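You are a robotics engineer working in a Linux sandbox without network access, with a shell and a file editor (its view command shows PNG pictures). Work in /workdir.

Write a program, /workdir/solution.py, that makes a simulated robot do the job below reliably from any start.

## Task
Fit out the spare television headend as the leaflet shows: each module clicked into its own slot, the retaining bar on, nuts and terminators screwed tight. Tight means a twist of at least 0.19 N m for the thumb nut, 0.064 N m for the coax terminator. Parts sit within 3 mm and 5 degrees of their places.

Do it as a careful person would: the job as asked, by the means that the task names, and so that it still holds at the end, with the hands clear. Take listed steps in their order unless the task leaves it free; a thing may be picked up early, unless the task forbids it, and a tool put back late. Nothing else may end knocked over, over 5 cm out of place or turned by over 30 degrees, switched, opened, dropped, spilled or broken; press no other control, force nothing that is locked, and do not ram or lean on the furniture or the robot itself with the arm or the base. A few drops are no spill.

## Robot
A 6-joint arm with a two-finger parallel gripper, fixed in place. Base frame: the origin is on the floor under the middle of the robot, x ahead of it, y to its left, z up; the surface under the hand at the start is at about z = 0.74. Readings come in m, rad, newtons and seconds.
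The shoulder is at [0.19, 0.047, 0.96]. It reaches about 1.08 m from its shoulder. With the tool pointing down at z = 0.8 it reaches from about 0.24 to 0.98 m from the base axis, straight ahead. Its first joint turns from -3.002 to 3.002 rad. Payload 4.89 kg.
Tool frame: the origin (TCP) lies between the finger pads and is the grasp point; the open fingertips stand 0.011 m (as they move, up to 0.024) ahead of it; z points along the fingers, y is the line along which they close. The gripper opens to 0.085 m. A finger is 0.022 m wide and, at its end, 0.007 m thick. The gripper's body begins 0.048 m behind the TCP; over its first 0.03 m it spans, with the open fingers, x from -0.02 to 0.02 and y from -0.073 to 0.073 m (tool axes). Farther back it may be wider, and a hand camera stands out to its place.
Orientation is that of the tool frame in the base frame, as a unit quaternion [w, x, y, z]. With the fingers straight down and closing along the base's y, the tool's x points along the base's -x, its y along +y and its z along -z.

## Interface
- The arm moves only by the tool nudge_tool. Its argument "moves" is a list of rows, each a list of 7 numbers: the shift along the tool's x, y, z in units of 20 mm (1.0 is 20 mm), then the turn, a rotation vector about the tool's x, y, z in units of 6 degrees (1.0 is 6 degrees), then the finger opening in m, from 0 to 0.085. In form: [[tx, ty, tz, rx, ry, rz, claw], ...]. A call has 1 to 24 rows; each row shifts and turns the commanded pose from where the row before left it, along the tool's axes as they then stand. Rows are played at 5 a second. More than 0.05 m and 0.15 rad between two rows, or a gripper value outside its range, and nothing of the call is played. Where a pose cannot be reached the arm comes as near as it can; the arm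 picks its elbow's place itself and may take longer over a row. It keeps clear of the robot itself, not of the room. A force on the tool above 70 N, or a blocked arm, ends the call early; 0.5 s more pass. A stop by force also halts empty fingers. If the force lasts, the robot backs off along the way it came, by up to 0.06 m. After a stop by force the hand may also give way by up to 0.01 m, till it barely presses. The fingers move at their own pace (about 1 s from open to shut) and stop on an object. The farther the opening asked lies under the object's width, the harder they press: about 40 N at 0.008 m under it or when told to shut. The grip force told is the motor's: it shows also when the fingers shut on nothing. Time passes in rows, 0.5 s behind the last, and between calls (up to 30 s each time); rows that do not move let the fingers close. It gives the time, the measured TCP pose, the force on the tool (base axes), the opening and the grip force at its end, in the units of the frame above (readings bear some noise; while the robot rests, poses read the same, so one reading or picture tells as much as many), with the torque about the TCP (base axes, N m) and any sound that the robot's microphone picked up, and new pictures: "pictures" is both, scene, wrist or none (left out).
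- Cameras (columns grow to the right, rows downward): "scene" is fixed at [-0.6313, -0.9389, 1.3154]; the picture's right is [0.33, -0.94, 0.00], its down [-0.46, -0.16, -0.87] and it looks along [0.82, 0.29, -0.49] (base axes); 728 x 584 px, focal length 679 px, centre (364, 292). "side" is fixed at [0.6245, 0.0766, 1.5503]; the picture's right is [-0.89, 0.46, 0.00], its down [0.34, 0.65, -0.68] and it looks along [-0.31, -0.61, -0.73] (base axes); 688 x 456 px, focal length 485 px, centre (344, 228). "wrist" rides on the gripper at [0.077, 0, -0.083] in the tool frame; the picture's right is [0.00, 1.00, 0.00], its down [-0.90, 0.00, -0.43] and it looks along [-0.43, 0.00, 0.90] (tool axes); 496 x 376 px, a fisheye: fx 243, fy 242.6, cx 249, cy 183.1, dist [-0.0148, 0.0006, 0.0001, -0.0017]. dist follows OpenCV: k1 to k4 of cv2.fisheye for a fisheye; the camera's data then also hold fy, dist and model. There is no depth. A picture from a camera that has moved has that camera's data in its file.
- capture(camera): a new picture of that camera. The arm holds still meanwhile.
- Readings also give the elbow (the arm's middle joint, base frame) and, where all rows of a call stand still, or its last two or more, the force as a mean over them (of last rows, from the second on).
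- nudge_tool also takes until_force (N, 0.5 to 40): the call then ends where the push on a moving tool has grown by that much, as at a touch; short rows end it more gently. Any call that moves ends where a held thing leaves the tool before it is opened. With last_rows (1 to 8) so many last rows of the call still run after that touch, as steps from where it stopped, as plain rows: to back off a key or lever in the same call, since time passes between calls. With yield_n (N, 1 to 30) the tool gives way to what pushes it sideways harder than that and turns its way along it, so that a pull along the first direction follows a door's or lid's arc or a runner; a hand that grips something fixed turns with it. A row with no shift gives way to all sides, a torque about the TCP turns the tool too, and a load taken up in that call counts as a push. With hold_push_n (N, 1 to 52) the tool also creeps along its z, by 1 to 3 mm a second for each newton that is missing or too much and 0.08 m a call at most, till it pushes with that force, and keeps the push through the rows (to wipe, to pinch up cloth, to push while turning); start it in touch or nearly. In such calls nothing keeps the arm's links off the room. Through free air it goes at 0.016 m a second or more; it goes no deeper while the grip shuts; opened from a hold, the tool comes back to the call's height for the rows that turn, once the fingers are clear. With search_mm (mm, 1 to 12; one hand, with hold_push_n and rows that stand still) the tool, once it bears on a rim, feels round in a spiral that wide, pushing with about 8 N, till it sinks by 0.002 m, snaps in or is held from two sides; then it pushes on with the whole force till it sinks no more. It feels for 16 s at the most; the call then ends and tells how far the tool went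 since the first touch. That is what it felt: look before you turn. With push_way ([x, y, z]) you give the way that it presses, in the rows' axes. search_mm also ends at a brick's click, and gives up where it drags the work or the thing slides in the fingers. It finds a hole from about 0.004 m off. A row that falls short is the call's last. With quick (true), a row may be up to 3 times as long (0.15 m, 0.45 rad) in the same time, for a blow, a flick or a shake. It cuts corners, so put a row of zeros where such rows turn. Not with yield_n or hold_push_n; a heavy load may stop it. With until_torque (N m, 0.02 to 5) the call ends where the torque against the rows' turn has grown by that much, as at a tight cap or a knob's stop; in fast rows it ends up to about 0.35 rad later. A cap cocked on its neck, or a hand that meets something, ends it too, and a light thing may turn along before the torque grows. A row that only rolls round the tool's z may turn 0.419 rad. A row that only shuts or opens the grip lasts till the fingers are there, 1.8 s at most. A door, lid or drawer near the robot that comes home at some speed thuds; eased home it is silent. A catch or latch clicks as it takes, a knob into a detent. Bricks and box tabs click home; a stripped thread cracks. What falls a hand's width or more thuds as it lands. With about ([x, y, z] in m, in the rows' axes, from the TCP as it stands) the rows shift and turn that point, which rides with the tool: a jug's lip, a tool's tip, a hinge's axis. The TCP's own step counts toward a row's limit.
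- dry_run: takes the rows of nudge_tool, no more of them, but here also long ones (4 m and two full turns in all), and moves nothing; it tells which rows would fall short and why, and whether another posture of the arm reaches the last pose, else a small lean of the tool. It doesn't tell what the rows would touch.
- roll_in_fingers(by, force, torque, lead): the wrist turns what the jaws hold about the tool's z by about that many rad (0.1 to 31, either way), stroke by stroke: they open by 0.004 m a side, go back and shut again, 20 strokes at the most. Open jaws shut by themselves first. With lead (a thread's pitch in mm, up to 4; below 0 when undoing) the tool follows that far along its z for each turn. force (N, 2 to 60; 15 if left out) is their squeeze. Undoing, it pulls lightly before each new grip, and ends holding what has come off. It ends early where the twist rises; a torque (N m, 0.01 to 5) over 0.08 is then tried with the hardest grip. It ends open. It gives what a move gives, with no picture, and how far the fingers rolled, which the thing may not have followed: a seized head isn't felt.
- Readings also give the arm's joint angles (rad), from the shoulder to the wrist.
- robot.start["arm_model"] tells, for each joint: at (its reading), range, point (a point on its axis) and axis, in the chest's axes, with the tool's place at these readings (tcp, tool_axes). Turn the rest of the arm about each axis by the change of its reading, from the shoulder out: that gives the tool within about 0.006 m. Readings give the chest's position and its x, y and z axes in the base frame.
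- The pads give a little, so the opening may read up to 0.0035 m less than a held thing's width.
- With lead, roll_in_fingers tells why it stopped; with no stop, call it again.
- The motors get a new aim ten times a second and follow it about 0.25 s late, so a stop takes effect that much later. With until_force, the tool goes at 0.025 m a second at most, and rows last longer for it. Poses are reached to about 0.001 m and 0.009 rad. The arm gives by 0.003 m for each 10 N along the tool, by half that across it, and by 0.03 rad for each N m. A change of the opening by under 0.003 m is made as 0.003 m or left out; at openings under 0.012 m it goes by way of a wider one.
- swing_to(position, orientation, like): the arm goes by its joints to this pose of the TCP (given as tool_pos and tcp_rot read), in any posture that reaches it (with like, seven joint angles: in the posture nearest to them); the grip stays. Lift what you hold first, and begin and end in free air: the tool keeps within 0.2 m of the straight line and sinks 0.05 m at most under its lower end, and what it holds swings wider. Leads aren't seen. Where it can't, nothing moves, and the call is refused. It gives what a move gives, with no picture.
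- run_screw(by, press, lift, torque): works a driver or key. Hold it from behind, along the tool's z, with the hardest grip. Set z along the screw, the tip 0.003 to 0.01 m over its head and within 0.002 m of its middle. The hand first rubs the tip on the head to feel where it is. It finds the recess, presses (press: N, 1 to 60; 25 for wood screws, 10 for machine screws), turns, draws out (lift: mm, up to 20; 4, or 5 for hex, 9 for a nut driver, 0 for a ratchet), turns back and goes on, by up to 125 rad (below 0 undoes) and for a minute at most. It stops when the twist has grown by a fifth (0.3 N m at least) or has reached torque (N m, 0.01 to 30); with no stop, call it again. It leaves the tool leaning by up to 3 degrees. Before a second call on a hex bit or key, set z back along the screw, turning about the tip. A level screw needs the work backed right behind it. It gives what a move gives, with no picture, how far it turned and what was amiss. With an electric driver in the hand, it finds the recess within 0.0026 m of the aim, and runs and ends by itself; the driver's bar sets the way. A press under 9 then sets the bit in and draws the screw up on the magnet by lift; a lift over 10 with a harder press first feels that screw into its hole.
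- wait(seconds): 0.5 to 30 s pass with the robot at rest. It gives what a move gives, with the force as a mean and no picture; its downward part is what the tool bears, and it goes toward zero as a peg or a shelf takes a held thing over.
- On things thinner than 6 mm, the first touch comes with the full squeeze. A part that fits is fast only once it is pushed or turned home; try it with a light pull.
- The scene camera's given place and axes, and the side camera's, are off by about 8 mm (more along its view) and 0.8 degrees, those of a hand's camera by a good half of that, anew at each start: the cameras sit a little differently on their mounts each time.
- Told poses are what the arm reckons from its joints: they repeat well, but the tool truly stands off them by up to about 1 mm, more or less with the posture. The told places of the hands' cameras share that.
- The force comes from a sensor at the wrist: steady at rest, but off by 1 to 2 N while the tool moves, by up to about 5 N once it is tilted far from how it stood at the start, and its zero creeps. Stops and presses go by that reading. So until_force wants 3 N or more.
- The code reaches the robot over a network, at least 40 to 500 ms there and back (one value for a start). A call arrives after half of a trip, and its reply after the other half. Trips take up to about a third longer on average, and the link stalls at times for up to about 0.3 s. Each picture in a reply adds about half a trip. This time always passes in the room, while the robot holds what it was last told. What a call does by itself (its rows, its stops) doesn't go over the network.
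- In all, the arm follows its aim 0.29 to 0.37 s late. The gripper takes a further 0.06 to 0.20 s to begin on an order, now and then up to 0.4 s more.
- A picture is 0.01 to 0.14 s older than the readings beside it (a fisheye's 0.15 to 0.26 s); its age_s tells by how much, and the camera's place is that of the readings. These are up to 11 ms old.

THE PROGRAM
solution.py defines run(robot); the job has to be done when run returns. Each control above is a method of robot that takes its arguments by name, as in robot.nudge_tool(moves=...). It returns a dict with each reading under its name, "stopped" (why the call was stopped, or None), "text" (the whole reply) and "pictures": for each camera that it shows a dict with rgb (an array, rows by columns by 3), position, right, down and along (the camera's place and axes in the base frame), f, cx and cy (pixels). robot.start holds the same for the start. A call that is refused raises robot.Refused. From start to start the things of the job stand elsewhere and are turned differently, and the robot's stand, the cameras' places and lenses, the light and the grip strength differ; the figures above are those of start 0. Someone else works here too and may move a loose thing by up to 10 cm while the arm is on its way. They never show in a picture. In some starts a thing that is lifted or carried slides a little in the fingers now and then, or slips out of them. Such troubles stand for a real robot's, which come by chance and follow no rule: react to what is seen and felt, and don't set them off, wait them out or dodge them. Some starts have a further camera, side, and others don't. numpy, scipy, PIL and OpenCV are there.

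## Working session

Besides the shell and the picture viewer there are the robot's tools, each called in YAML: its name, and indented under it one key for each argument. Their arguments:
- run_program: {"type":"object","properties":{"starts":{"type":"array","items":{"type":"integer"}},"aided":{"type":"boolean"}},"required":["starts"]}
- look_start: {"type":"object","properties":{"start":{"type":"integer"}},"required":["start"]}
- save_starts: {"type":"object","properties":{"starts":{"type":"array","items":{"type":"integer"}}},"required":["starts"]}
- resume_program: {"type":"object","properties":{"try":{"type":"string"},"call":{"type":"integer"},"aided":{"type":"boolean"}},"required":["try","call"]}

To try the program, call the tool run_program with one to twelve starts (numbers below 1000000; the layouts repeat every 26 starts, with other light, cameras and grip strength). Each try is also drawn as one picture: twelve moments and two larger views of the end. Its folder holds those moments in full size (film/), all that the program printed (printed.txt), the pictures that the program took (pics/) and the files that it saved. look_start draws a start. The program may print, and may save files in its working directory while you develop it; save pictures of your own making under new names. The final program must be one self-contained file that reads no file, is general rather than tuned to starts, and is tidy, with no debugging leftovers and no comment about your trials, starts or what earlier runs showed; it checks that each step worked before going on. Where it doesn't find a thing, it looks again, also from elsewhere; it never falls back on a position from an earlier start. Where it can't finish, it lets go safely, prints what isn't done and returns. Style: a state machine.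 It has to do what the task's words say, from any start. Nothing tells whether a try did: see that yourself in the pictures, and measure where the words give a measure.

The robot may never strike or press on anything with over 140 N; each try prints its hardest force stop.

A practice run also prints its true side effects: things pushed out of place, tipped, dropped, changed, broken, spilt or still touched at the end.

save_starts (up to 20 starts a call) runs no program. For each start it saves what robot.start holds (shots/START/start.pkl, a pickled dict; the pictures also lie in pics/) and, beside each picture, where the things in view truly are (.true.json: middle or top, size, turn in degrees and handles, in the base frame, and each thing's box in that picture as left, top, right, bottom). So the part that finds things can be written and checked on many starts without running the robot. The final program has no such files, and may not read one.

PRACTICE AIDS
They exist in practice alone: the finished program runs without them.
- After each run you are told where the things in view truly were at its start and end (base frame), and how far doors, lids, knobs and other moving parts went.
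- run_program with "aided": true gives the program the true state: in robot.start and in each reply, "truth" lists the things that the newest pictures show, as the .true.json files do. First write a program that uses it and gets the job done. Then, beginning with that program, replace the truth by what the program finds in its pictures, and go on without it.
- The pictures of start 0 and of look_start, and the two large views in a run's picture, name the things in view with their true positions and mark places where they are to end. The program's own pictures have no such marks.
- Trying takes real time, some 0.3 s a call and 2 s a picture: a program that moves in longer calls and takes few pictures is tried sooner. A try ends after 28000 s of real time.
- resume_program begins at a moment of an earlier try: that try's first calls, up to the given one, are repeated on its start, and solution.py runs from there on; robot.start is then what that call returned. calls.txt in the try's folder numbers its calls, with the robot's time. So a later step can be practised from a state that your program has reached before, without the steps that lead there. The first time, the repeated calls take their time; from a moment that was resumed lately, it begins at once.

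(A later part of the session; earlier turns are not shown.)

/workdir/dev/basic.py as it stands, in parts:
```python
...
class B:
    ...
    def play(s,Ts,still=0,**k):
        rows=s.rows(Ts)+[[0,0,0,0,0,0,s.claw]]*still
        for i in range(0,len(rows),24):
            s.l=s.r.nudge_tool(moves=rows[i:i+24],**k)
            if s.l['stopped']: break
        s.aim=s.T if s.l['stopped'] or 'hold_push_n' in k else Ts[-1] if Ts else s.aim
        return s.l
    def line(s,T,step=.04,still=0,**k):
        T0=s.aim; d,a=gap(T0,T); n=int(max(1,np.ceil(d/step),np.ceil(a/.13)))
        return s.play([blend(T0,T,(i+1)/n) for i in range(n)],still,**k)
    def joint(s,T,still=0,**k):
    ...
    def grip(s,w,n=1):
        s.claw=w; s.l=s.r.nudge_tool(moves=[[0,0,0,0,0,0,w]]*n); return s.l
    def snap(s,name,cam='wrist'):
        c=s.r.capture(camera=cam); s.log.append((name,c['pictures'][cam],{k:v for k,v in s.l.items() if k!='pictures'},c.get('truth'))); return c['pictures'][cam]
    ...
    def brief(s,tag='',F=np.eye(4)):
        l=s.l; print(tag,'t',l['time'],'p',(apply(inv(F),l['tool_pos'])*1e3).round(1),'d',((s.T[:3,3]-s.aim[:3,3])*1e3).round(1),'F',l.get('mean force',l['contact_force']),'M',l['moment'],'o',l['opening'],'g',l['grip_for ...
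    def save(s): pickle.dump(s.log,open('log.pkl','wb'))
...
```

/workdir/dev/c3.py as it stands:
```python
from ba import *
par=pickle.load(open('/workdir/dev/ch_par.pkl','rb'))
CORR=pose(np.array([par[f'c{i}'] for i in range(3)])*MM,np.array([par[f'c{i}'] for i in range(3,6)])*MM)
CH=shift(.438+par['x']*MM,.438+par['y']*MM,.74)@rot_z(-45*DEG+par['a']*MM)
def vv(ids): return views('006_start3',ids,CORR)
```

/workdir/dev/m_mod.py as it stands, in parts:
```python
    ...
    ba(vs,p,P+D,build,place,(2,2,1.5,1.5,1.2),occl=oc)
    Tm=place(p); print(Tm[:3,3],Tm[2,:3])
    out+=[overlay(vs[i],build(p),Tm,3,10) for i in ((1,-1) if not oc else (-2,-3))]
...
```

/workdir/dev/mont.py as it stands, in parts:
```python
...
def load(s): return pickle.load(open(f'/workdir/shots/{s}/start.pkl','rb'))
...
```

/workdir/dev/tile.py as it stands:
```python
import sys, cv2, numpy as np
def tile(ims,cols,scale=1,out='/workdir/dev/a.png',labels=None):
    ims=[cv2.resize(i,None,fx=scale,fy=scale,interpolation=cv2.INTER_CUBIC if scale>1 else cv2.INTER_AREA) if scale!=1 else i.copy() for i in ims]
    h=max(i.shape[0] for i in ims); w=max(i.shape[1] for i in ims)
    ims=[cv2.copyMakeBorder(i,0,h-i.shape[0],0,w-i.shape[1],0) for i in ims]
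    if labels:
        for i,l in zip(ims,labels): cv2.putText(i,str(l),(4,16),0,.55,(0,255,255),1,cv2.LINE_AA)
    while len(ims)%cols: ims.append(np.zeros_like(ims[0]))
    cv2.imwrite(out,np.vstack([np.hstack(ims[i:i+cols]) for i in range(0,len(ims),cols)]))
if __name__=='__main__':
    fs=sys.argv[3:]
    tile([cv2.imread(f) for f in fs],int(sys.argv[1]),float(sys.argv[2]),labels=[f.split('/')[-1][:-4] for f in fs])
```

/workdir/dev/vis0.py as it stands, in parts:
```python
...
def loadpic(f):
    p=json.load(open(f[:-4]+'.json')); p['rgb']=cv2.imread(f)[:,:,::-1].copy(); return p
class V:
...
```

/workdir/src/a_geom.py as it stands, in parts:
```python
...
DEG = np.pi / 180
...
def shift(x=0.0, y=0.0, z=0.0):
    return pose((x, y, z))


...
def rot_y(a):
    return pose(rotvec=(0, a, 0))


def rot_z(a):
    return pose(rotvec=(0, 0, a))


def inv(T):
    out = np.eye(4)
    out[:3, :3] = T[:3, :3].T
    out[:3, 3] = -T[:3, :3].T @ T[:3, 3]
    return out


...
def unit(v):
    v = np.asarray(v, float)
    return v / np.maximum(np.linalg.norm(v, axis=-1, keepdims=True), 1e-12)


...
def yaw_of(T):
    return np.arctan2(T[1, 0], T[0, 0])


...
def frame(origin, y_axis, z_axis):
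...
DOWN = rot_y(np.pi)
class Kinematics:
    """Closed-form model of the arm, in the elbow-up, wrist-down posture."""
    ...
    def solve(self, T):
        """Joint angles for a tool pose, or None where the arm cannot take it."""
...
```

View /workdir/dev/a.png

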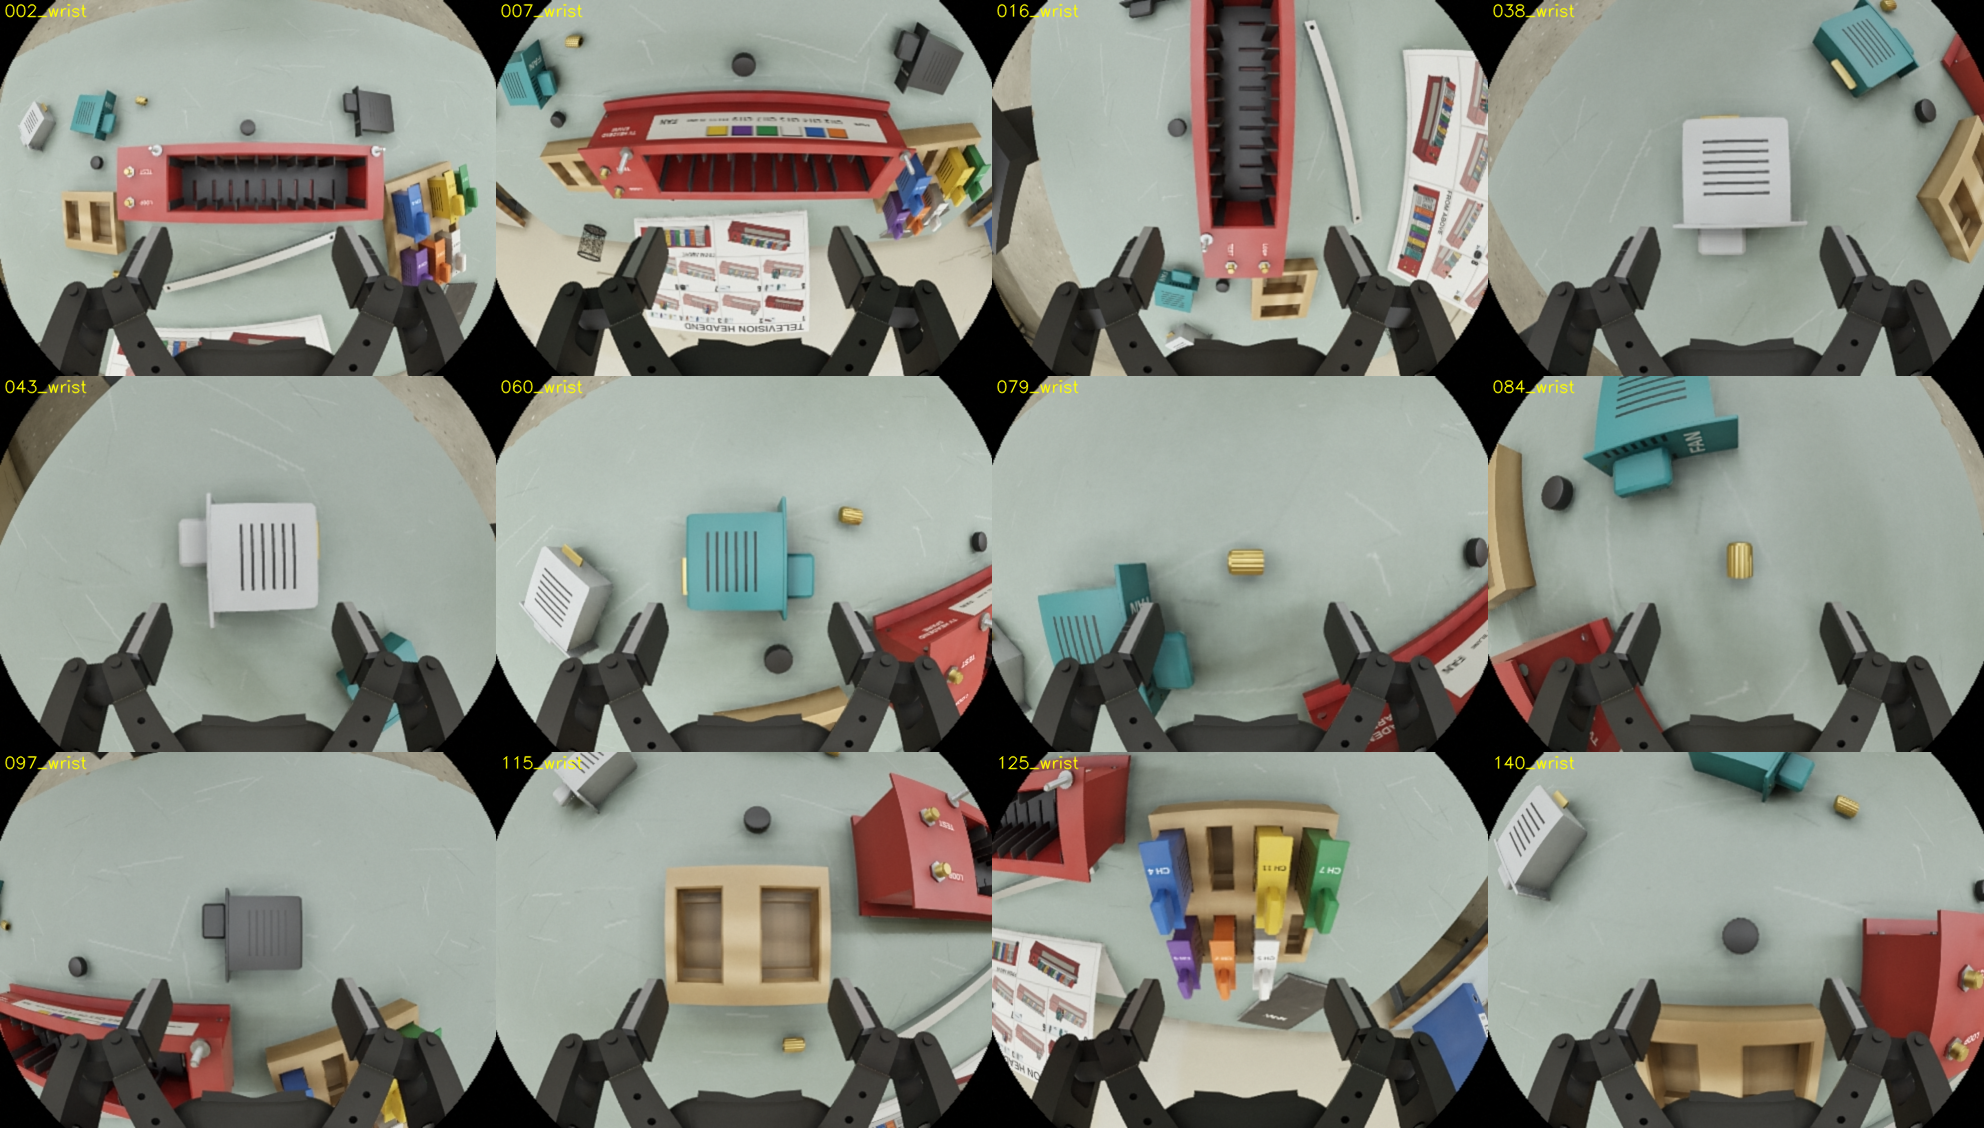

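```bash
cd /workdir/dev && sed -i 's/print(Tm\[:3,3\],Tm\[2,:3\])/print(Tm[:3,3],Tm[2,:3]); POS[name]=Tm/; s/^out=\[\]/out=[]; POS={}/' m_mod.py && echo "pickle.dump(POS,open('pos3.pkl','wb'))" >> m_mod.py && python3 m_mod.py && python3 - <<'E'
import sys; sys.path.insert(0,'/workdir/dev')
from basic import *
P=pickle.load(open('/workdir/dev/pos3.pkl','rb'))
K=Kinematics(pickle.load(open('/workdir/shots/0/start.pkl','rb')))
CH=shift(.4376,.4373,.74)@rot_z(-45*DEG+.001)
for n,x in(('power',-.136),('filler',.057),('fan',.089)):
    M=P[n]; s=np.sign(M[2,0]); print(n,s,M[:3,2])
    for lean in (30,45,55,65):
        z=-np.array([s*np.cos(lean*DEG),0,np.sin(lean*DEG)])
        for fl in(1,-1):
            G=frame(np.array([-.003*s,.013,.013])-.022*z,[0,fl,0],z)
            print(lean,fl,'cam up' if (M@G)[2,0]>0 else 'cam dn',K.solve(M@G),K.solve(CH@shift(x,0,.13)@G))
E
```

```text
power
n 1325 med 0.303
x=-0.59 y=1.16 z=0.01 ra=-0.02(±0.3) rb=12.37(±0.5) rc=1.53(±0.5) T=43.55(±0.1) Wb=72.47 f0=-47.54 f1=43.60(±0.1) th=12.62(±0.4) h0=-3.22 h1=29.95(±0.1) hh=26.85 Tf=43.71(±0.2) Hb=72.45 cl=6.62 k0=-2.90(±0.1) k1=27.04(±0.2)
[0.7176 0.0053 0.7619] [ 0.9999 -0.0015  0.0124]
fan
n 1161 med 0.293
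x=-0.90 y=-1.36 z=-0.64 ra=2.65(±0.4) rb=7.40(±0.5) rc=-2.01(±0.5) T=33.95 Wb=72.60 f0=-47.99 f1=43.82 th=11.77(±0.3) h0=-3.68 h1=29.98(±0.1) hh=27.07 Tf=36.48(±0.1) Hb=71.73 cl=7.01 k0=-3.00(±0.1) k1=27.08(±0.1)
[0.5415 0.158  0.7566] [1.     0.002  0.0074]Traceback (most recent call last):
  File "/workdir/dev/m_mod.py", line 28, in <module>
    out+=[overlay(vs[i],build(p),Tm,3,10) for i in ((1,-1) if not oc else (-2,-3))]
          ~~~~~~~^^^^^^^^^^^^^^^^^^^^^^^^
  File "/workdir/dev/ba.py", line 68, in overlay
    lo=np.maximum(uv.min(0).astype(int)-margin,0); hi=uv.max(0).astype(int)+margin
                  ~~~~~~^^^
    return umr_minimum(a, axis, None, out, keepdims, initial, where)
ValueError: zero-size array to reduction operation minimum which has no identity
```

```bash
cd /workdir/dev && sed -i '/out+=\[overlay/d; /^tile(out/d' m_mod.py && python3 m_mod.py | tail -12 && cat > t1.py <<'E'
import sys; sys.path.insert(0,'/workdir/dev')
from basic import *
P=pickle.load(open('/workdir/dev/pos3.pkl','rb'))
K=Kinematics(pickle.load(open('/workdir/shots/0/start.pkl','rb')))
CH=shift(.4376,.4373,.74)@rot_z(-45*DEG+.001)
for n,x in(('power',-.136),('filler',.057),('fan',.089)):
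    M=P[n]; s=np.sign(M[2,0]); print(n,s,M[:3,2])
    for lean in (30,45,55,65):
        z=-np.array([s*np.cos(lean*DEG),0,np.sin(lean*DEG)])
        for fl in(1,-1):
            G=frame(np.array([-.003*s,.013,.013])-.022*z,[0,fl,0],z)
            print(lean,fl,'cam up' if (M@G)[2,0]>0 else 'cam dn',K.solve(M@G),K.solve(CH@shift(x,0,.13)@G))
E
python3 t1.py
```

```text
filler
n 854 med 0.305
x=-0.58 y=1.37 z=0.77 ra=7.16(±0.5) rb=7.74(±0.5) rc=0.84(±0.5) T=21.22(±0.2) Wb=72.16 f0=-47.68(±0.1) f1=43.58(±0.1) th=9.67(±0.3) h0=-5.44 h1=29.99 hh=27.09 Tf=24.06(±0.1) Hb=71.69
[0.2117 0.4819 0.7509] [ 1.     -0.0008  0.0077]
blue
n 868 med 0.358
x=0.09 y=-1.72 z=-0.90 ra=0.02(±0.5) rb=-3.70(±0.5) rc=6.85(±0.5) T=20.77(±0.1) Wb=72.08 f0=-47.66 f1=44.61 th=11.03(±0.2) h0=-5.43(±0.1) h1=30.64(±0.1) hh=26.73(±0.1) Tf=24.27
[0.2882 0.6592 0.8246] [0.0037 0.     1.    ]
yellow
n 852 med 0.305
x=-0.90 y=-1.78 z=-0.38 ra=1.56(±0.5) rb=1.47(±0.5) rc=2.74(±0.4) T=21.32(±0.1) Wb=71.15(±0.1) f0=-47.64 f1=43.77 th=11.85(±0.2) h0=-4.99(±0.1) h1=29.89(±0.1) hh=26.31(±0.1) Tf=25.02
[0.2083 0.7046 0.8251] [-0.0015  0.0016  1.    ]
power 1.0 [0.9998 0.0174 0.0124]
30 1 cam dn [-0.1753  0.9548  1.0586  1.5099  1.6633  2.9723] [0.4764 0.5009 1.833  1.8478 0.601  1.0011]
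30 -1 cam up [-0.1753  0.9548  1.0586  1.5099  1.6633 -0.1693] [ 0.4764  0.5009  1.833   1.8478  0.601  -2.1405]
45 1 cam dn None [0.5467 0.4306 1.8428 2.0403 0.8136 1.238 ]
45 -1 cam up [-0.1627  1.1864  0.6476  1.069   1.6951 -0.1307] [ 0.5467  0.4306  1.8428  2.0403  0.8136 -1.9036]
55 1 cam dn None [0.6067 0.3993 1.8297 2.1045 0.9712 1.3526]
55 -1 cam up None [ 0.6067  0.3993  1.8297  2.1045  0.9712 -1.789 ]
65 1 cam dn None [0.6752 0.3819 1.806  2.1362 1.1373 1.4482]
65 -1 cam up None [ 0.6752  0.3819  1.806   2.1362  1.1373 -1.6934]
filler 1.0 [ 0.6998 -0.7143  0.0077]
30 1 cam dn [ 0.6834  0.4276  2.3328  2.7093  1.0572 -1.6762] [0.1861 0.5817 1.6163 1.4234 0.7748 0.6308]
30 -1 cam up [0.6834 0.4276 2.3328 2.7093 1.0572 1.4654] [ 0.1861  0.5817  1.6163  1.4234  0.7748 -2.5108]
45 1 cam dn [ 0.5532  0.4995  2.3529  2.6398  0.8168 -1.8775] [0.2434 0.4774 1.6947 1.6952 0.9205 0.8643]
45 -1 cam up [0.5532 0.4995 2.3529 2.6398 0.8168 1.2641] [ 0.2434  0.4774  1.6947  1.6952  0.9205 -2.2773]
55 1 cam dn [ 0.4831  0.5619  2.3424  2.5207  0.6756 -2.0491] [0.2943 0.4244 1.7315 1.8364 1.0408 0.9913]
55 -1 cam up [0.4831 0.5619 2.3424 2.5207 0.6756 1.0925] [ 0.2943  0.4244  1.7315  1.8364  1.0408 -2.1502]
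65 1 cam dn [ 0.4293  0.6302  2.3071  2.3188  0.5554 -2.2689] [0.3546 0.3845 1.7589 1.9507 1.1769 1.1004]
65 -1 cam up [0.4293 0.6302 2.3071 2.3188 0.5554 0.8727] [ 0.3546  0.3845  1.7589  1.9507  1.1769 -2.0411]
fan 1.0 [-0.5468  0.8372  0.0074]
30 1 cam dn [0.333  0.5401 2.1631 2.8422 2.0696 1.2903] [0.1447 0.608  1.564  1.3685 0.8041 0.5897]
30 -1 cam up [ 0.333   0.5401  2.1631  2.8422  2.0696 -1.8513] [ 0.1447  0.608   1.564   1.3685  0.8041 -2.5519]
45 1 cam dn [0.4442 0.6519 2.1473 2.9325 2.3397 1.3832] [0.1993 0.4988 1.6524 1.6454 0.9413 0.8159]
45 -1 cam up [ 0.4442  0.6519  2.1473  2.9325  2.3397 -1.7584] [ 0.1993  0.4988  1.6524  1.6454  0.9413 -2.3257]
55 1 cam dn [0.5046 0.7416 2.1232 2.9703 2.5194 1.4437] [0.248  0.442  1.6971 1.7944 1.0559 0.9408]
55 -1 cam up [ 0.5046  0.7416  2.1232  2.9703  2.5194 -1.6979] [ 0.248   0.442   1.6971  1.7944  1.0559 -2.2008]
65 1 cam dn [0.5515 0.8378 2.09   2.9867 2.697  1.5078] [0.306  0.3982 1.7328 1.9188 1.1866 1.049 ]
65 -1 cam up [ 0.5515  0.8378  2.09    2.9867  2.697  -1.6337] [ 0.306   0.3982  1.7328  1.9188  1.1866 -2.0926]
```

```bash
cd /workdir && cat > solution.py <<'E'
import sys; sys.path.insert(0,'/workdir/dev')
from basic import *
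def run(robot):
    b=B(robot)
    P=pickle.load(open('/workdir/dev/pos3.pkl','rb'))
    CH=shift(.4376,.4373,.74)@rot_z(-45*DEG+.001)
    TOP=rot_z(np.pi/2)@DOWN
    def up(h): b.line(shift(z=h)@b.aim)
    for n,x,lean,tx in(('power',-.136,45,-.003),('filler',.057,50,0.0)):
        M=P[n]; s=np.sign(M[2,0])
        z=-np.array([s*np.cos(lean*DEG),0,np.sin(lean*DEG)])
        G=frame(np.array([tx*s,.0125,.0135])-.022*z,[0,-s,0],z)
        b.claw=.055; b.joint(shift(z=.2)@M@G); b.line(M@G@shift(z=-.05),still=3); b.snap('pre'); b.line(M@G,step=.01,until_force=6); b.brief('at',M)
        b.grip(0); b.brief('grip',M); b.snap('grip'); up(.2); b.play([],still=3); b.brief('up'); b.snap('up')
        S=CH@shift(x,.000,.091)
        b.joint(shift(z=.16)@S@G); b.line(shift(z=.092)@S@G,still=3); b.brief('over',S@shift(*G[:3,3])); b.snap('over'); b.snap('over','side')
        for h in (.07,.06,.05,.04,.03,.02,.015):
            b.line(shift(z=h)@S@G,step=.004,until_force=15); b.play([],still=2); b.brief('in',S@shift(*G[:3,3]))
        b.snap('in'); b.grip(.05); b.brief('open'); b.line(b.aim@shift(z=-.05),still=2); b.snap('out'); up(.08)
        Gp=S@shift(0,.0125,.027+.024)@TOP
        b.claw=0; b.joint(shift(z=.06)@Gp); b.line(shift(z=.025)@Gp,still=2); b.snap('press')
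        b.line(shift(z=-.012)@Gp,step=.004,until_force=8); b.brief('press',Gp@inv(TOP))
        b.line(shift(z=-.015)@Gp,step=.004,until_force=25); b.brief('press',Gp@inv(TOP))
        up(.15)
    # terminator: z axis toward the closed end
    Tm=frame([.4722,.1921,.7475],[np.cos(26*DEG),np.sin(26*DEG),0],[np.cos(-64*DEG),np.sin(-64*DEG),0])@shift(z=-.010)
    sg=np.sign(Tm[2,0]); Tm=Tm@rot_z(0 if sg>0 else np.pi)
    G=shift(-.0062+.0078,0,.0175-.0078)@rot_y(45*DEG)@DOWN@rot_z(np.pi)@shift(z=-.024)
    if b.K.solve(Tm@G) is None or (Tm@G)[2,0]<0: G=G@rot_z(np.pi)
    b.claw=.035; b.joint(shift(z=.2)@Tm@G); b.line(Tm@G@shift(z=-.03)); b.line(Tm@G,still=1); b.brief('at'); b.grip(0); b.brief('grip'); up(.12); b.snap('term')
    U=shift(.40,.16,.74)@rot_z(yaw_of(Tm@rot_y(-np.pi/2))+np.pi*0)
    best=min([(np.abs(b.K.solve(shift(z=.1)@U@rot_z(a)@G)-np.delete(b.l['joint angles'],2)).max(),a) for a in np.arange(12)*30*DEG if b.K.solve(shift(z=.1)@U@rot_z(a)@G) is not None])
    U=U@rot_z(best[1])
    b.joint(shift(z=.12)@U@G); b.line(shift(z=.008)@U@G,still=2); b.snap('low'); b.line(shift(z=-.004)@U@G,step=.002,until_force=3); b.brief('set',U@shift(*G[:3,3]))
    b.grip(.03); b.line(b.aim@shift(z=-.04),still=2); b.snap('stood'); up(.06)
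    U=shift(.40,.16,.74)@rot_z(-45*DEG); G=shift(z=.030)@TOP
    b.joint(shift(z=.06)@U@G,still=3); b.snap('above'); b.line(U@G,step=.01,until_force=4); b.brief('at',U); b.grip(0); b.brief('grip',U); up(.17); b.snap('held')
    S=CH@shift(.1664,-.016,.104)
    b.joint(shift(z=.06)@S@G); b.line(shift(z=.006)@S@G,still=3); b.brief('over',S); b.snap('over')
    b.line(shift(z=-.012)@S@G,step=.002,until_force=4); b.brief('down',S)
    b.play([],still=6,hold_push_n=6,search_mm=3); b.brief('search',S); b.snap('down')
    for i in range(5):
        b.l=robot.roll_in_fingers(by=12,torque=.09,lead=0.8); b.aim=b.T; b.claw=b.l['opening']; b.brief('roll',S)
        if b.l['stopped']: break
    b.snap('rolled')
    b.save()
E
```

```text
(no output)
```

run_program:
  starts: [3]

```text
start 3: the program ran to its end; ended at 262 s after 105 calls; force stops 0; side effects: none; picture: runs/010_start3/film.png
truly, at the start (base frame, m): retaining bar middle [0.541, 0.534, 0.747], turned 154.0 degrees; power module middle [0.691, 0.008, 0.763], turned -179.0 degrees; fan module middle [0.555, 0.136, 0.758], turned -57.0 degrees; channel card middle [0.303, 0.777, 0.799], turned -30.0 degrees; channel card middle [0.288, 0.659, 0.799], turned -30.0 degrees; channel card middle [0.263, 0.8, 0.799], turned -30.0 degrees; channel card middle [0.169, 0.727, 0.799], turned -30.0 degrees; channel card middle [0.343, 0.754, 0.799], turned -30.0 degrees; channel card middle [0.209, 0.704, 0.799], turned -30.0 degrees; blank filler middle [0.198, 0.501, 0.752], turned 134.0 degrees; thumb nut middle [0.377, 0.372, 0.748], turned 160.0 degrees; thumb nut middle [0.615, 0.207, 0.748], turned 158.0 degrees; coax terminator middle [0.742, 0.384, 0.747], turned 134.0 degrees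; coax terminator middle [0.472, 0.193, 0.747], turned -64.0 degrees; headend chassis middle [0.438, 0.438, 0.799], turned -45.0 degrees; module stand middle [0.698, 0.278, 0.758], turned -45.0 degrees
truly, at the end (base frame, m): retaining bar middle [0.541, 0.534, 0.747], turned 154.0 degrees; power module middle [0.341, 0.533, 0.806], turned -45.0 degrees; fan module middle [0.555, 0.136, 0.758], turned -57.0 degrees; channel card middle [0.303, 0.777, 0.799], turned -30.0 degrees; channel card middle [0.288, 0.659, 0.799], turned -30.0 degrees; channel card middle [0.263, 0.8, 0.799], turned -30.0 degrees; channel card middle [0.169, 0.727, 0.799], turned -30.0 degrees; channel card middle [0.343, 0.754, 0.799], turned -30.0 degrees; channel card middle [0.209, 0.704, 0.799], turned -30.0 degrees; blank filler middle [0.187, 0.48, 0.752], turned 134.0 degrees; thumb nut middle [0.377, 0.372, 0.748], turned 160.0 degrees; thumb nut middle [0.615, 0.207, 0.748], turned 158.0 degrees; coax terminator middle [0.742, 0.384, 0.747], turned 134.0 degrees; coax terminator middle [0.544, 0.309, 0.845], turned 102.0 degrees; headend chassis middle [0.438, 0.438, 0.799], turned -45.0 degrees; module stand middle [0.698, 0.278, 0.758], turned -45.0 degrees
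unreachable
```

```bash
cd /workdir && cut -c1-300 runs/010_start3/notes.txt; python3 dev/tile.py 5 0.8 $(ls runs/010_start3/pics/*_wrist.png | tail -n +2)
```

```text
at t 7.2 p [12.7 11.8 28.5] d [-0.6  0.7  0.1] F [1.3, 0.1, 0.8] M [-0.03, 0.04, 0.03] o 0.0552 g 0.2 stop  {}
grip t 8.7 p [12.7 11.6 28.6] d [-0.5  0.9  0.1] F [1.34, 0.17, 1.47] M [-0.01, 0.01, 0.0] o 0.036 g 35.6 stop  {}
up t 12.3 p [748.5  -6.1 974.9] d [1.8 0.6 0.1] F [1.38, 0.28, -2.56] M [-0.1, -0.21, 0.05] o 0.036 g 35.9 stop  {}
over t 19.1 p [-0.5  0.1 92. ] d [-0.3  0.5  0. ] F [1.48, -0.97, -4.17] M [0.15, 0.11, 0.04] o 0.036 g 36.2 stop  {}
in t 22.3 p [-0.1 -0.1 70.5] d [-0.2  0.1  0.5] F [1.47, -1.07, -3.9] M [0.12, 0.12, 0.06] o 0.036 g 36.3 stop  {}
in t 24.7 p [-0.   0.5 59.9] d [ 0.3  0.4 -0.1] F [1.93, 1.51, -1.86] M [0.31, 0.12, -0.09] o 0.036 g 35.8 stop  {}
in t 27.1 p [-0.2  0.6 50.3] d [0.2 0.6 0.3] F [1.01, 1.27, -2.59] M [0.31, 0.19, -0.09] o 0.036 g 36.1 stop  {}
in t 29.5 p [-0.   0.6 39.7] d [ 0.4  0.5 -0.3] F [0.77, 0.98, -2.69] M [0.3, 0.25, -0.06] o 0.036 g 36.2 stop  {}
in t 32.0 p [-0.4  0.4 29.8] d [ 0.   0.6 -0.2] F [-0.05, 1.48, -2.0] M [0.27, 0.23, 0.05] o 0.036 g 35.4 stop  {}
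in t 34.4 p [-0.6  0.5 19.7] d [-0.1  0.8 -0.3] F [-0.68, 1.62, -2.33] M [0.23, 0.2, 0.02] o 0.036 g 36.2 stop  {}
in t 36.6 p [-0.6  0.6 14.2] d [-0.1  0.9 -0.8] F [-0.4, 2.02, -2.02] M [0.23, 0.21, 0.04] o 0.036 g 35.7 stop  {}
open t 38.0 p [359.4 533.4 874.2] d [ 0.3  0.1 -0.9] F [0.77, -0.29, -0.76] M [0.12, 0.17, 0.03] o 0.0504 g 0.2 stop  {}
press t 47.9 p [0.  0.3 2. ] d [0. 0. 0.] F [0.4, -0.1, 1.3] M [0.01, 0.06, 0.02] o 0.0 g 29.6 stop stopped in row 8: the force on the tool chang {}
press t 49.5 p [-0.1  0.2  0.8] d [0. 0. 0.] F [-0.3, -0.2, 1.6] M [0.08, -0.06, 0.02] o 0.0 g 25.1 stop stopped in row 5: the force on the tool chang {'heard': 'snap'}
at t 59.4 p [23.7 13.5 40.7] d [0. 0. 0.] F [1.6, -1.0, 0.3] M [0.15, 0.26, 0.07] o 0.0552 g 0.0 stop stopped in row 5: the force on the tool chang {}
grip t 61.1 p [25.8 13.  41.4] d [ 0.9 -0.1  2.1] F [0.15, -2.55, 6.81] M [0.18, 0.38, 0.08] o 0.0 g 27.4 stop  {}
up t 64.4 p [230.2 443.1 974.6] d [-0.2 -0.4 -0.3] F [1.8, -1.21, -0.87] M [0.2, 0.29, 0.05] o 0.0 g 27.1 stop  {}
over t 71.7 p [ 0.1  0.4 92. ] d [0.3 0.2 0. ] F [1.42, -1.0, -0.33] M [0.16, 0.2, 0.05] o 0.0 g 27.5 stop  {}
in t 74.8 p [ 0.7  0.  69.7] d [ 0.5 -0.5 -0.3] F [1.89, -1.2, 0.21] M [0.15, 0.27, 0.09] o 0.0 g 27.6 stop  {}
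in t 77.3 p [ 0.7  0.2 60.2] d [ 0.6 -0.4  0.2] F [1.83, -1.42, 0.25] M [0.17, 0.19, 0.03] o 0.0 g 26.9 stop  {}
in t 79.7 p [ 0.1  0.4 50. ] d [0.4 0.2 0. ] F [1.25, -1.3, 0.11] M [0.16, 0.13, 0.01] o 0.0 g 27.3 stop  {}
in t 82.1 p [ 0.   0.4 39.8] d [ 0.3  0.3 -0.2] F [1.59, -1.12, 0.36] M [0.13, 0.19, 0.05] o 0.0 g 27.6 stop  {}
in t 84.5 p [ 0.1  0.5 30. ] d [0.4 0.3 0. ] F [1.85, -1.32, 0.17] M [0.15, 0.26, 0.09] o 0.0 g 27.5 stop  {}
in t 87.0 p [ 0.1  0.6 20. ] d [0.5 0.3 0. ] F [1.41, -0.94, -0.04] M [0.12, 0.19, 0.06] o 0.0 g 27.3 stop  {}
in t 89.2 p [-0.3  0.6 14.9] d [ 0.2  0.6 -0.1] F [1.49, -1.0, -0.13] M [0.14, 0.17, 0.03] o 0.0 g 27.5 stop  {}
open t 91.0 p [497.  396.5 876.3] d [ 0.2  0.6 -0.1] F [1.54, -0.99, -0.12] M [0.17, 0.23, 0.05] o 0.0504 g 0.0 stop  {}
press t 101.4 p [ -0.2   0.7 -12.4] d [ 0.3  0.6 -0.4] F [0.3, -0.1, 0.3] M [0.02, 0.05, 0.03] o 0.0 g 26.7 stop  {}
press t 102.3 p [ -0.4   0.7 -15.3] d [ 0.2  0.8 -0.3] F [-0.1, -0.1, 0.2] M [0.01, 0.0, 0.02] o 0.0 g 27.1 stop  {}
at t 110.5 p [480.3 177.9 764.9] d [ 0.8  0.8 -1.2] F [1.7, -1.7, -0.6] M [0.27, 0.25, 0.14] o 0.0347 g 0.0 stop  {}
grip t 112.1 p [480.3 177.9 765. ] d [ 0.8  0.8 -1.1] F [1.71, -1.73, -0.42] M [0.3, 0.24, 0.12] o 0.0147 g 36.1 stop  {}
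set t 120.5 p [ 0.1 -0.5  1.3] d [0. 0. 0.] F [-1.3, 2.7, 1.3] M [-0.25, -0.15, 0.12] o 0.0147 g 36.3 stop stopped in row 6: the force on the tool chang {}
at t 132.4 p [-0.3  0.3 30.2] d [0.  0.4 0.2] F [-0.3, -0.3, 0.6] M [0.04, -0.03, 0.04] o 0.0296 g 0.0 stop  {}
grip t 133.9 p [-0.3  0.3 30.1] d [0.  0.4 0.1] F [-0.08, -0.44, 0.59] M [0.07, -0.03, 0.04] o 0.0136 g 36.3 stop  {}
over t 139.1 p [ 0.2  0.3 35.1] d [ 0.4  0.1 -0.9] F [0.22, -0.18, -0.11] M [0.06, 0.02, 0.03] o 0.0136 g 36.0 stop  {}
down t 141.3 p [-0.2  0.6 25.8] d [0. 0. 0.] F [-1.2, 0.5, 0.1] M [0.08, 0.06, 0.01] o 0.0136 g 35.8 stop stopped in row 7: the force on the tool chang {}
search t 147.0 p [-1.4  0.2 24.4] d [0. 0. 0.] F [-1.37, 0.59, 5.6] M [0.05, 0.01, 0.02] o 0.0136 g 36.1 stop stopped in row 6: it sank and bears again, or {'the tool went since the first touch': [-0.001, 0.0004, 0.0001]}
roll t 188.6 p [-0.7  0.8 23.3] d [0. 0. 0.] F [-0.18, -0.11, 0.19] M [-0.01, -0.05, 0.02] o 0.0221 g 0.0 stop  {'fingers rolled': 12.008, 'strokes': 5}
roll t 238.4 p [-0.7  1.1 23. ] d [0. 0. 0.] F [0.13, -0.26, 0.28] M [0.02, -0.04, 0.02] o 0.0221 g 0.1 stop  {'fingers rolled': 12.008, 'strokes': 5}
roll t 261.6 p [-1.   1.8 22.9] d [0. 0. 0.] F [0.27, -0.11, 0.31] M [-0.03, 0.04, 0.01] o 0.0221 g 0.1 stop the twist at the wrist rose to the torque ask {'fingers rolled': 1.082, 'strokes': 3}
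```

View /workdir/dev/a.png

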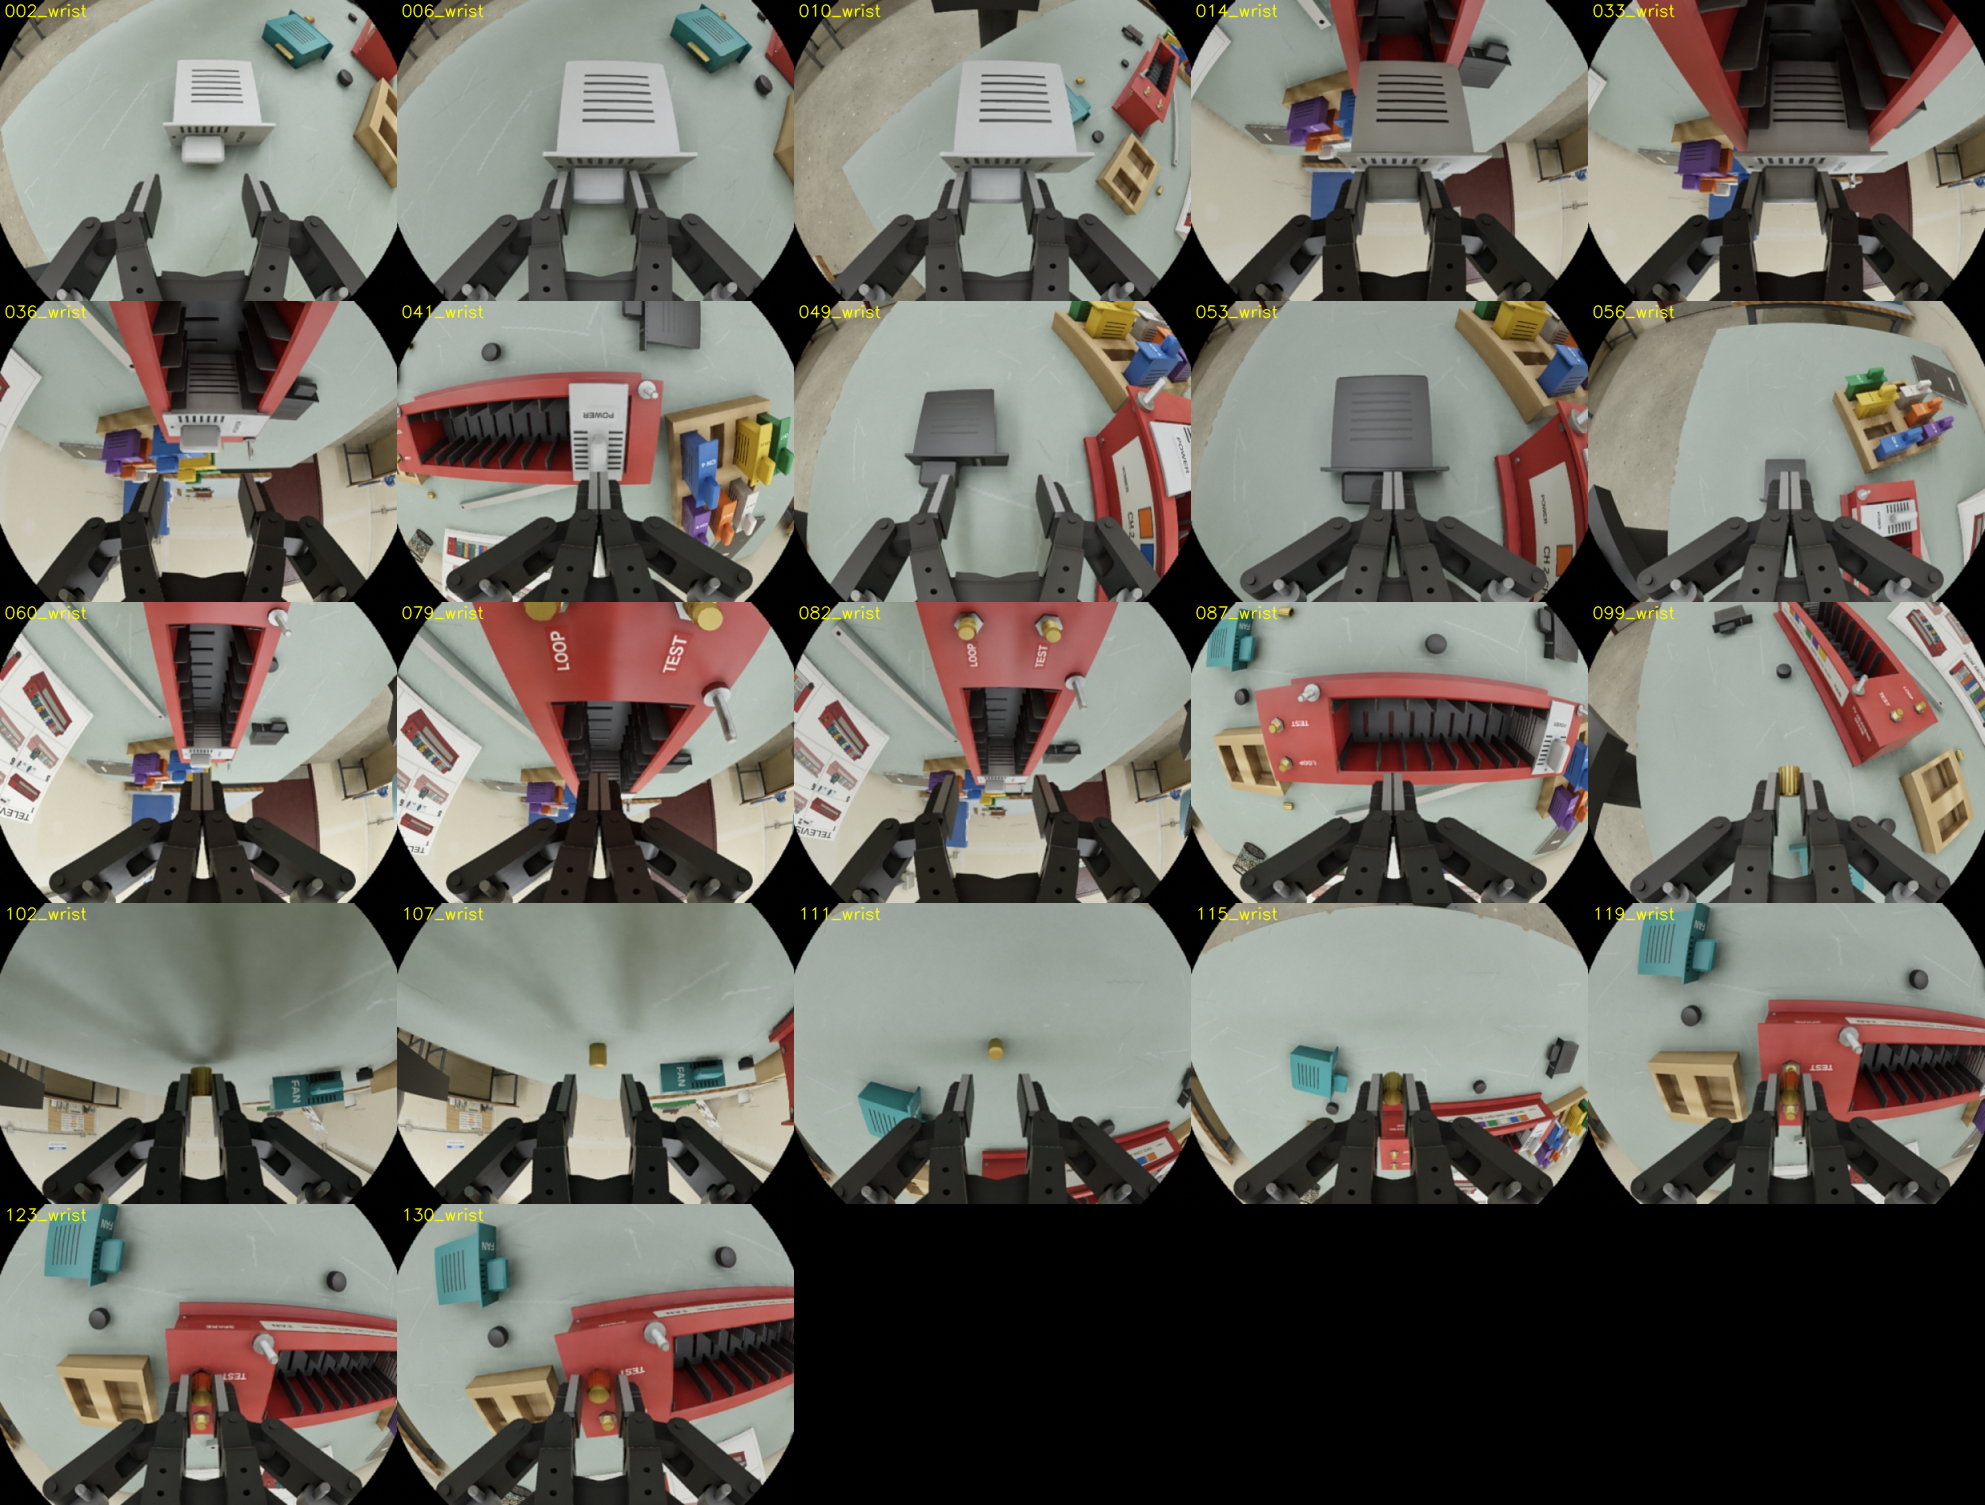

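```bash
cd /workdir && cat > dev/t2.py <<'E'
from vis0 import *
def ray(v,uv):
    d=np.array([(uv[0]-v.k[2])/v.k[0],(uv[1]-v.k[3])/v.k[1],1]); return v.T[:3,3],unit(v.T[:3,:3]@d)
def tri(rs):
    A=sum(np.eye(3)-np.outer(d,d) for o,d in rs); b=sum((np.eye(3)-np.outer(d,d))@o for o,d in rs); p=np.linalg.solve(A,b)
    return p,[np.linalg.norm(np.cross(p-o,d)).round(3) for o,d in rs]
a=V(loadpic('/workdir/start0/pics/000_scene.png')); b=V(loadpic('/workdir/start0/pics/000_side.png'))
for u in[(112,290),(78,256)]:
  for w in[(495,322),(540,400),(598,283)]: print(u,w,tri([ray(a,u),ray(b,w)]))
E
cd dev && python3 t2.py; python3 tile.py 3 1 ../shots/{9,20,10}/pics/000_scene.png ../shots/{9,20,10}/pics/000_side.png
```

```text
(112, 290) (495, 322) (array([ 0.1537, -0.2251,  0.7752]), [np.float64(0.001), np.float64(0.001)])
(112, 290) (540, 400) (array([ 0.196 , -0.1197,  0.7347]), [np.float64(0.05), np.float64(0.05)])
(112, 290) (598, 283) (array([ 0.0368, -0.2318,  0.8435]), [np.float64(0.076), np.float64(0.076)])
(78, 256) (495, 322) (array([ 0.1679, -0.1887,  0.8266]), [np.float64(0.024), np.float64(0.024)])
(78, 256) (540, 400) (array([ 0.2086, -0.0867,  0.7904]), [np.float64(0.021), np.float64(0.021)])
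(78, 256) (598, 283) (array([ 0.0564, -0.1974,  0.8835]), [np.float64(0.05), np.float64(0.05)])
```

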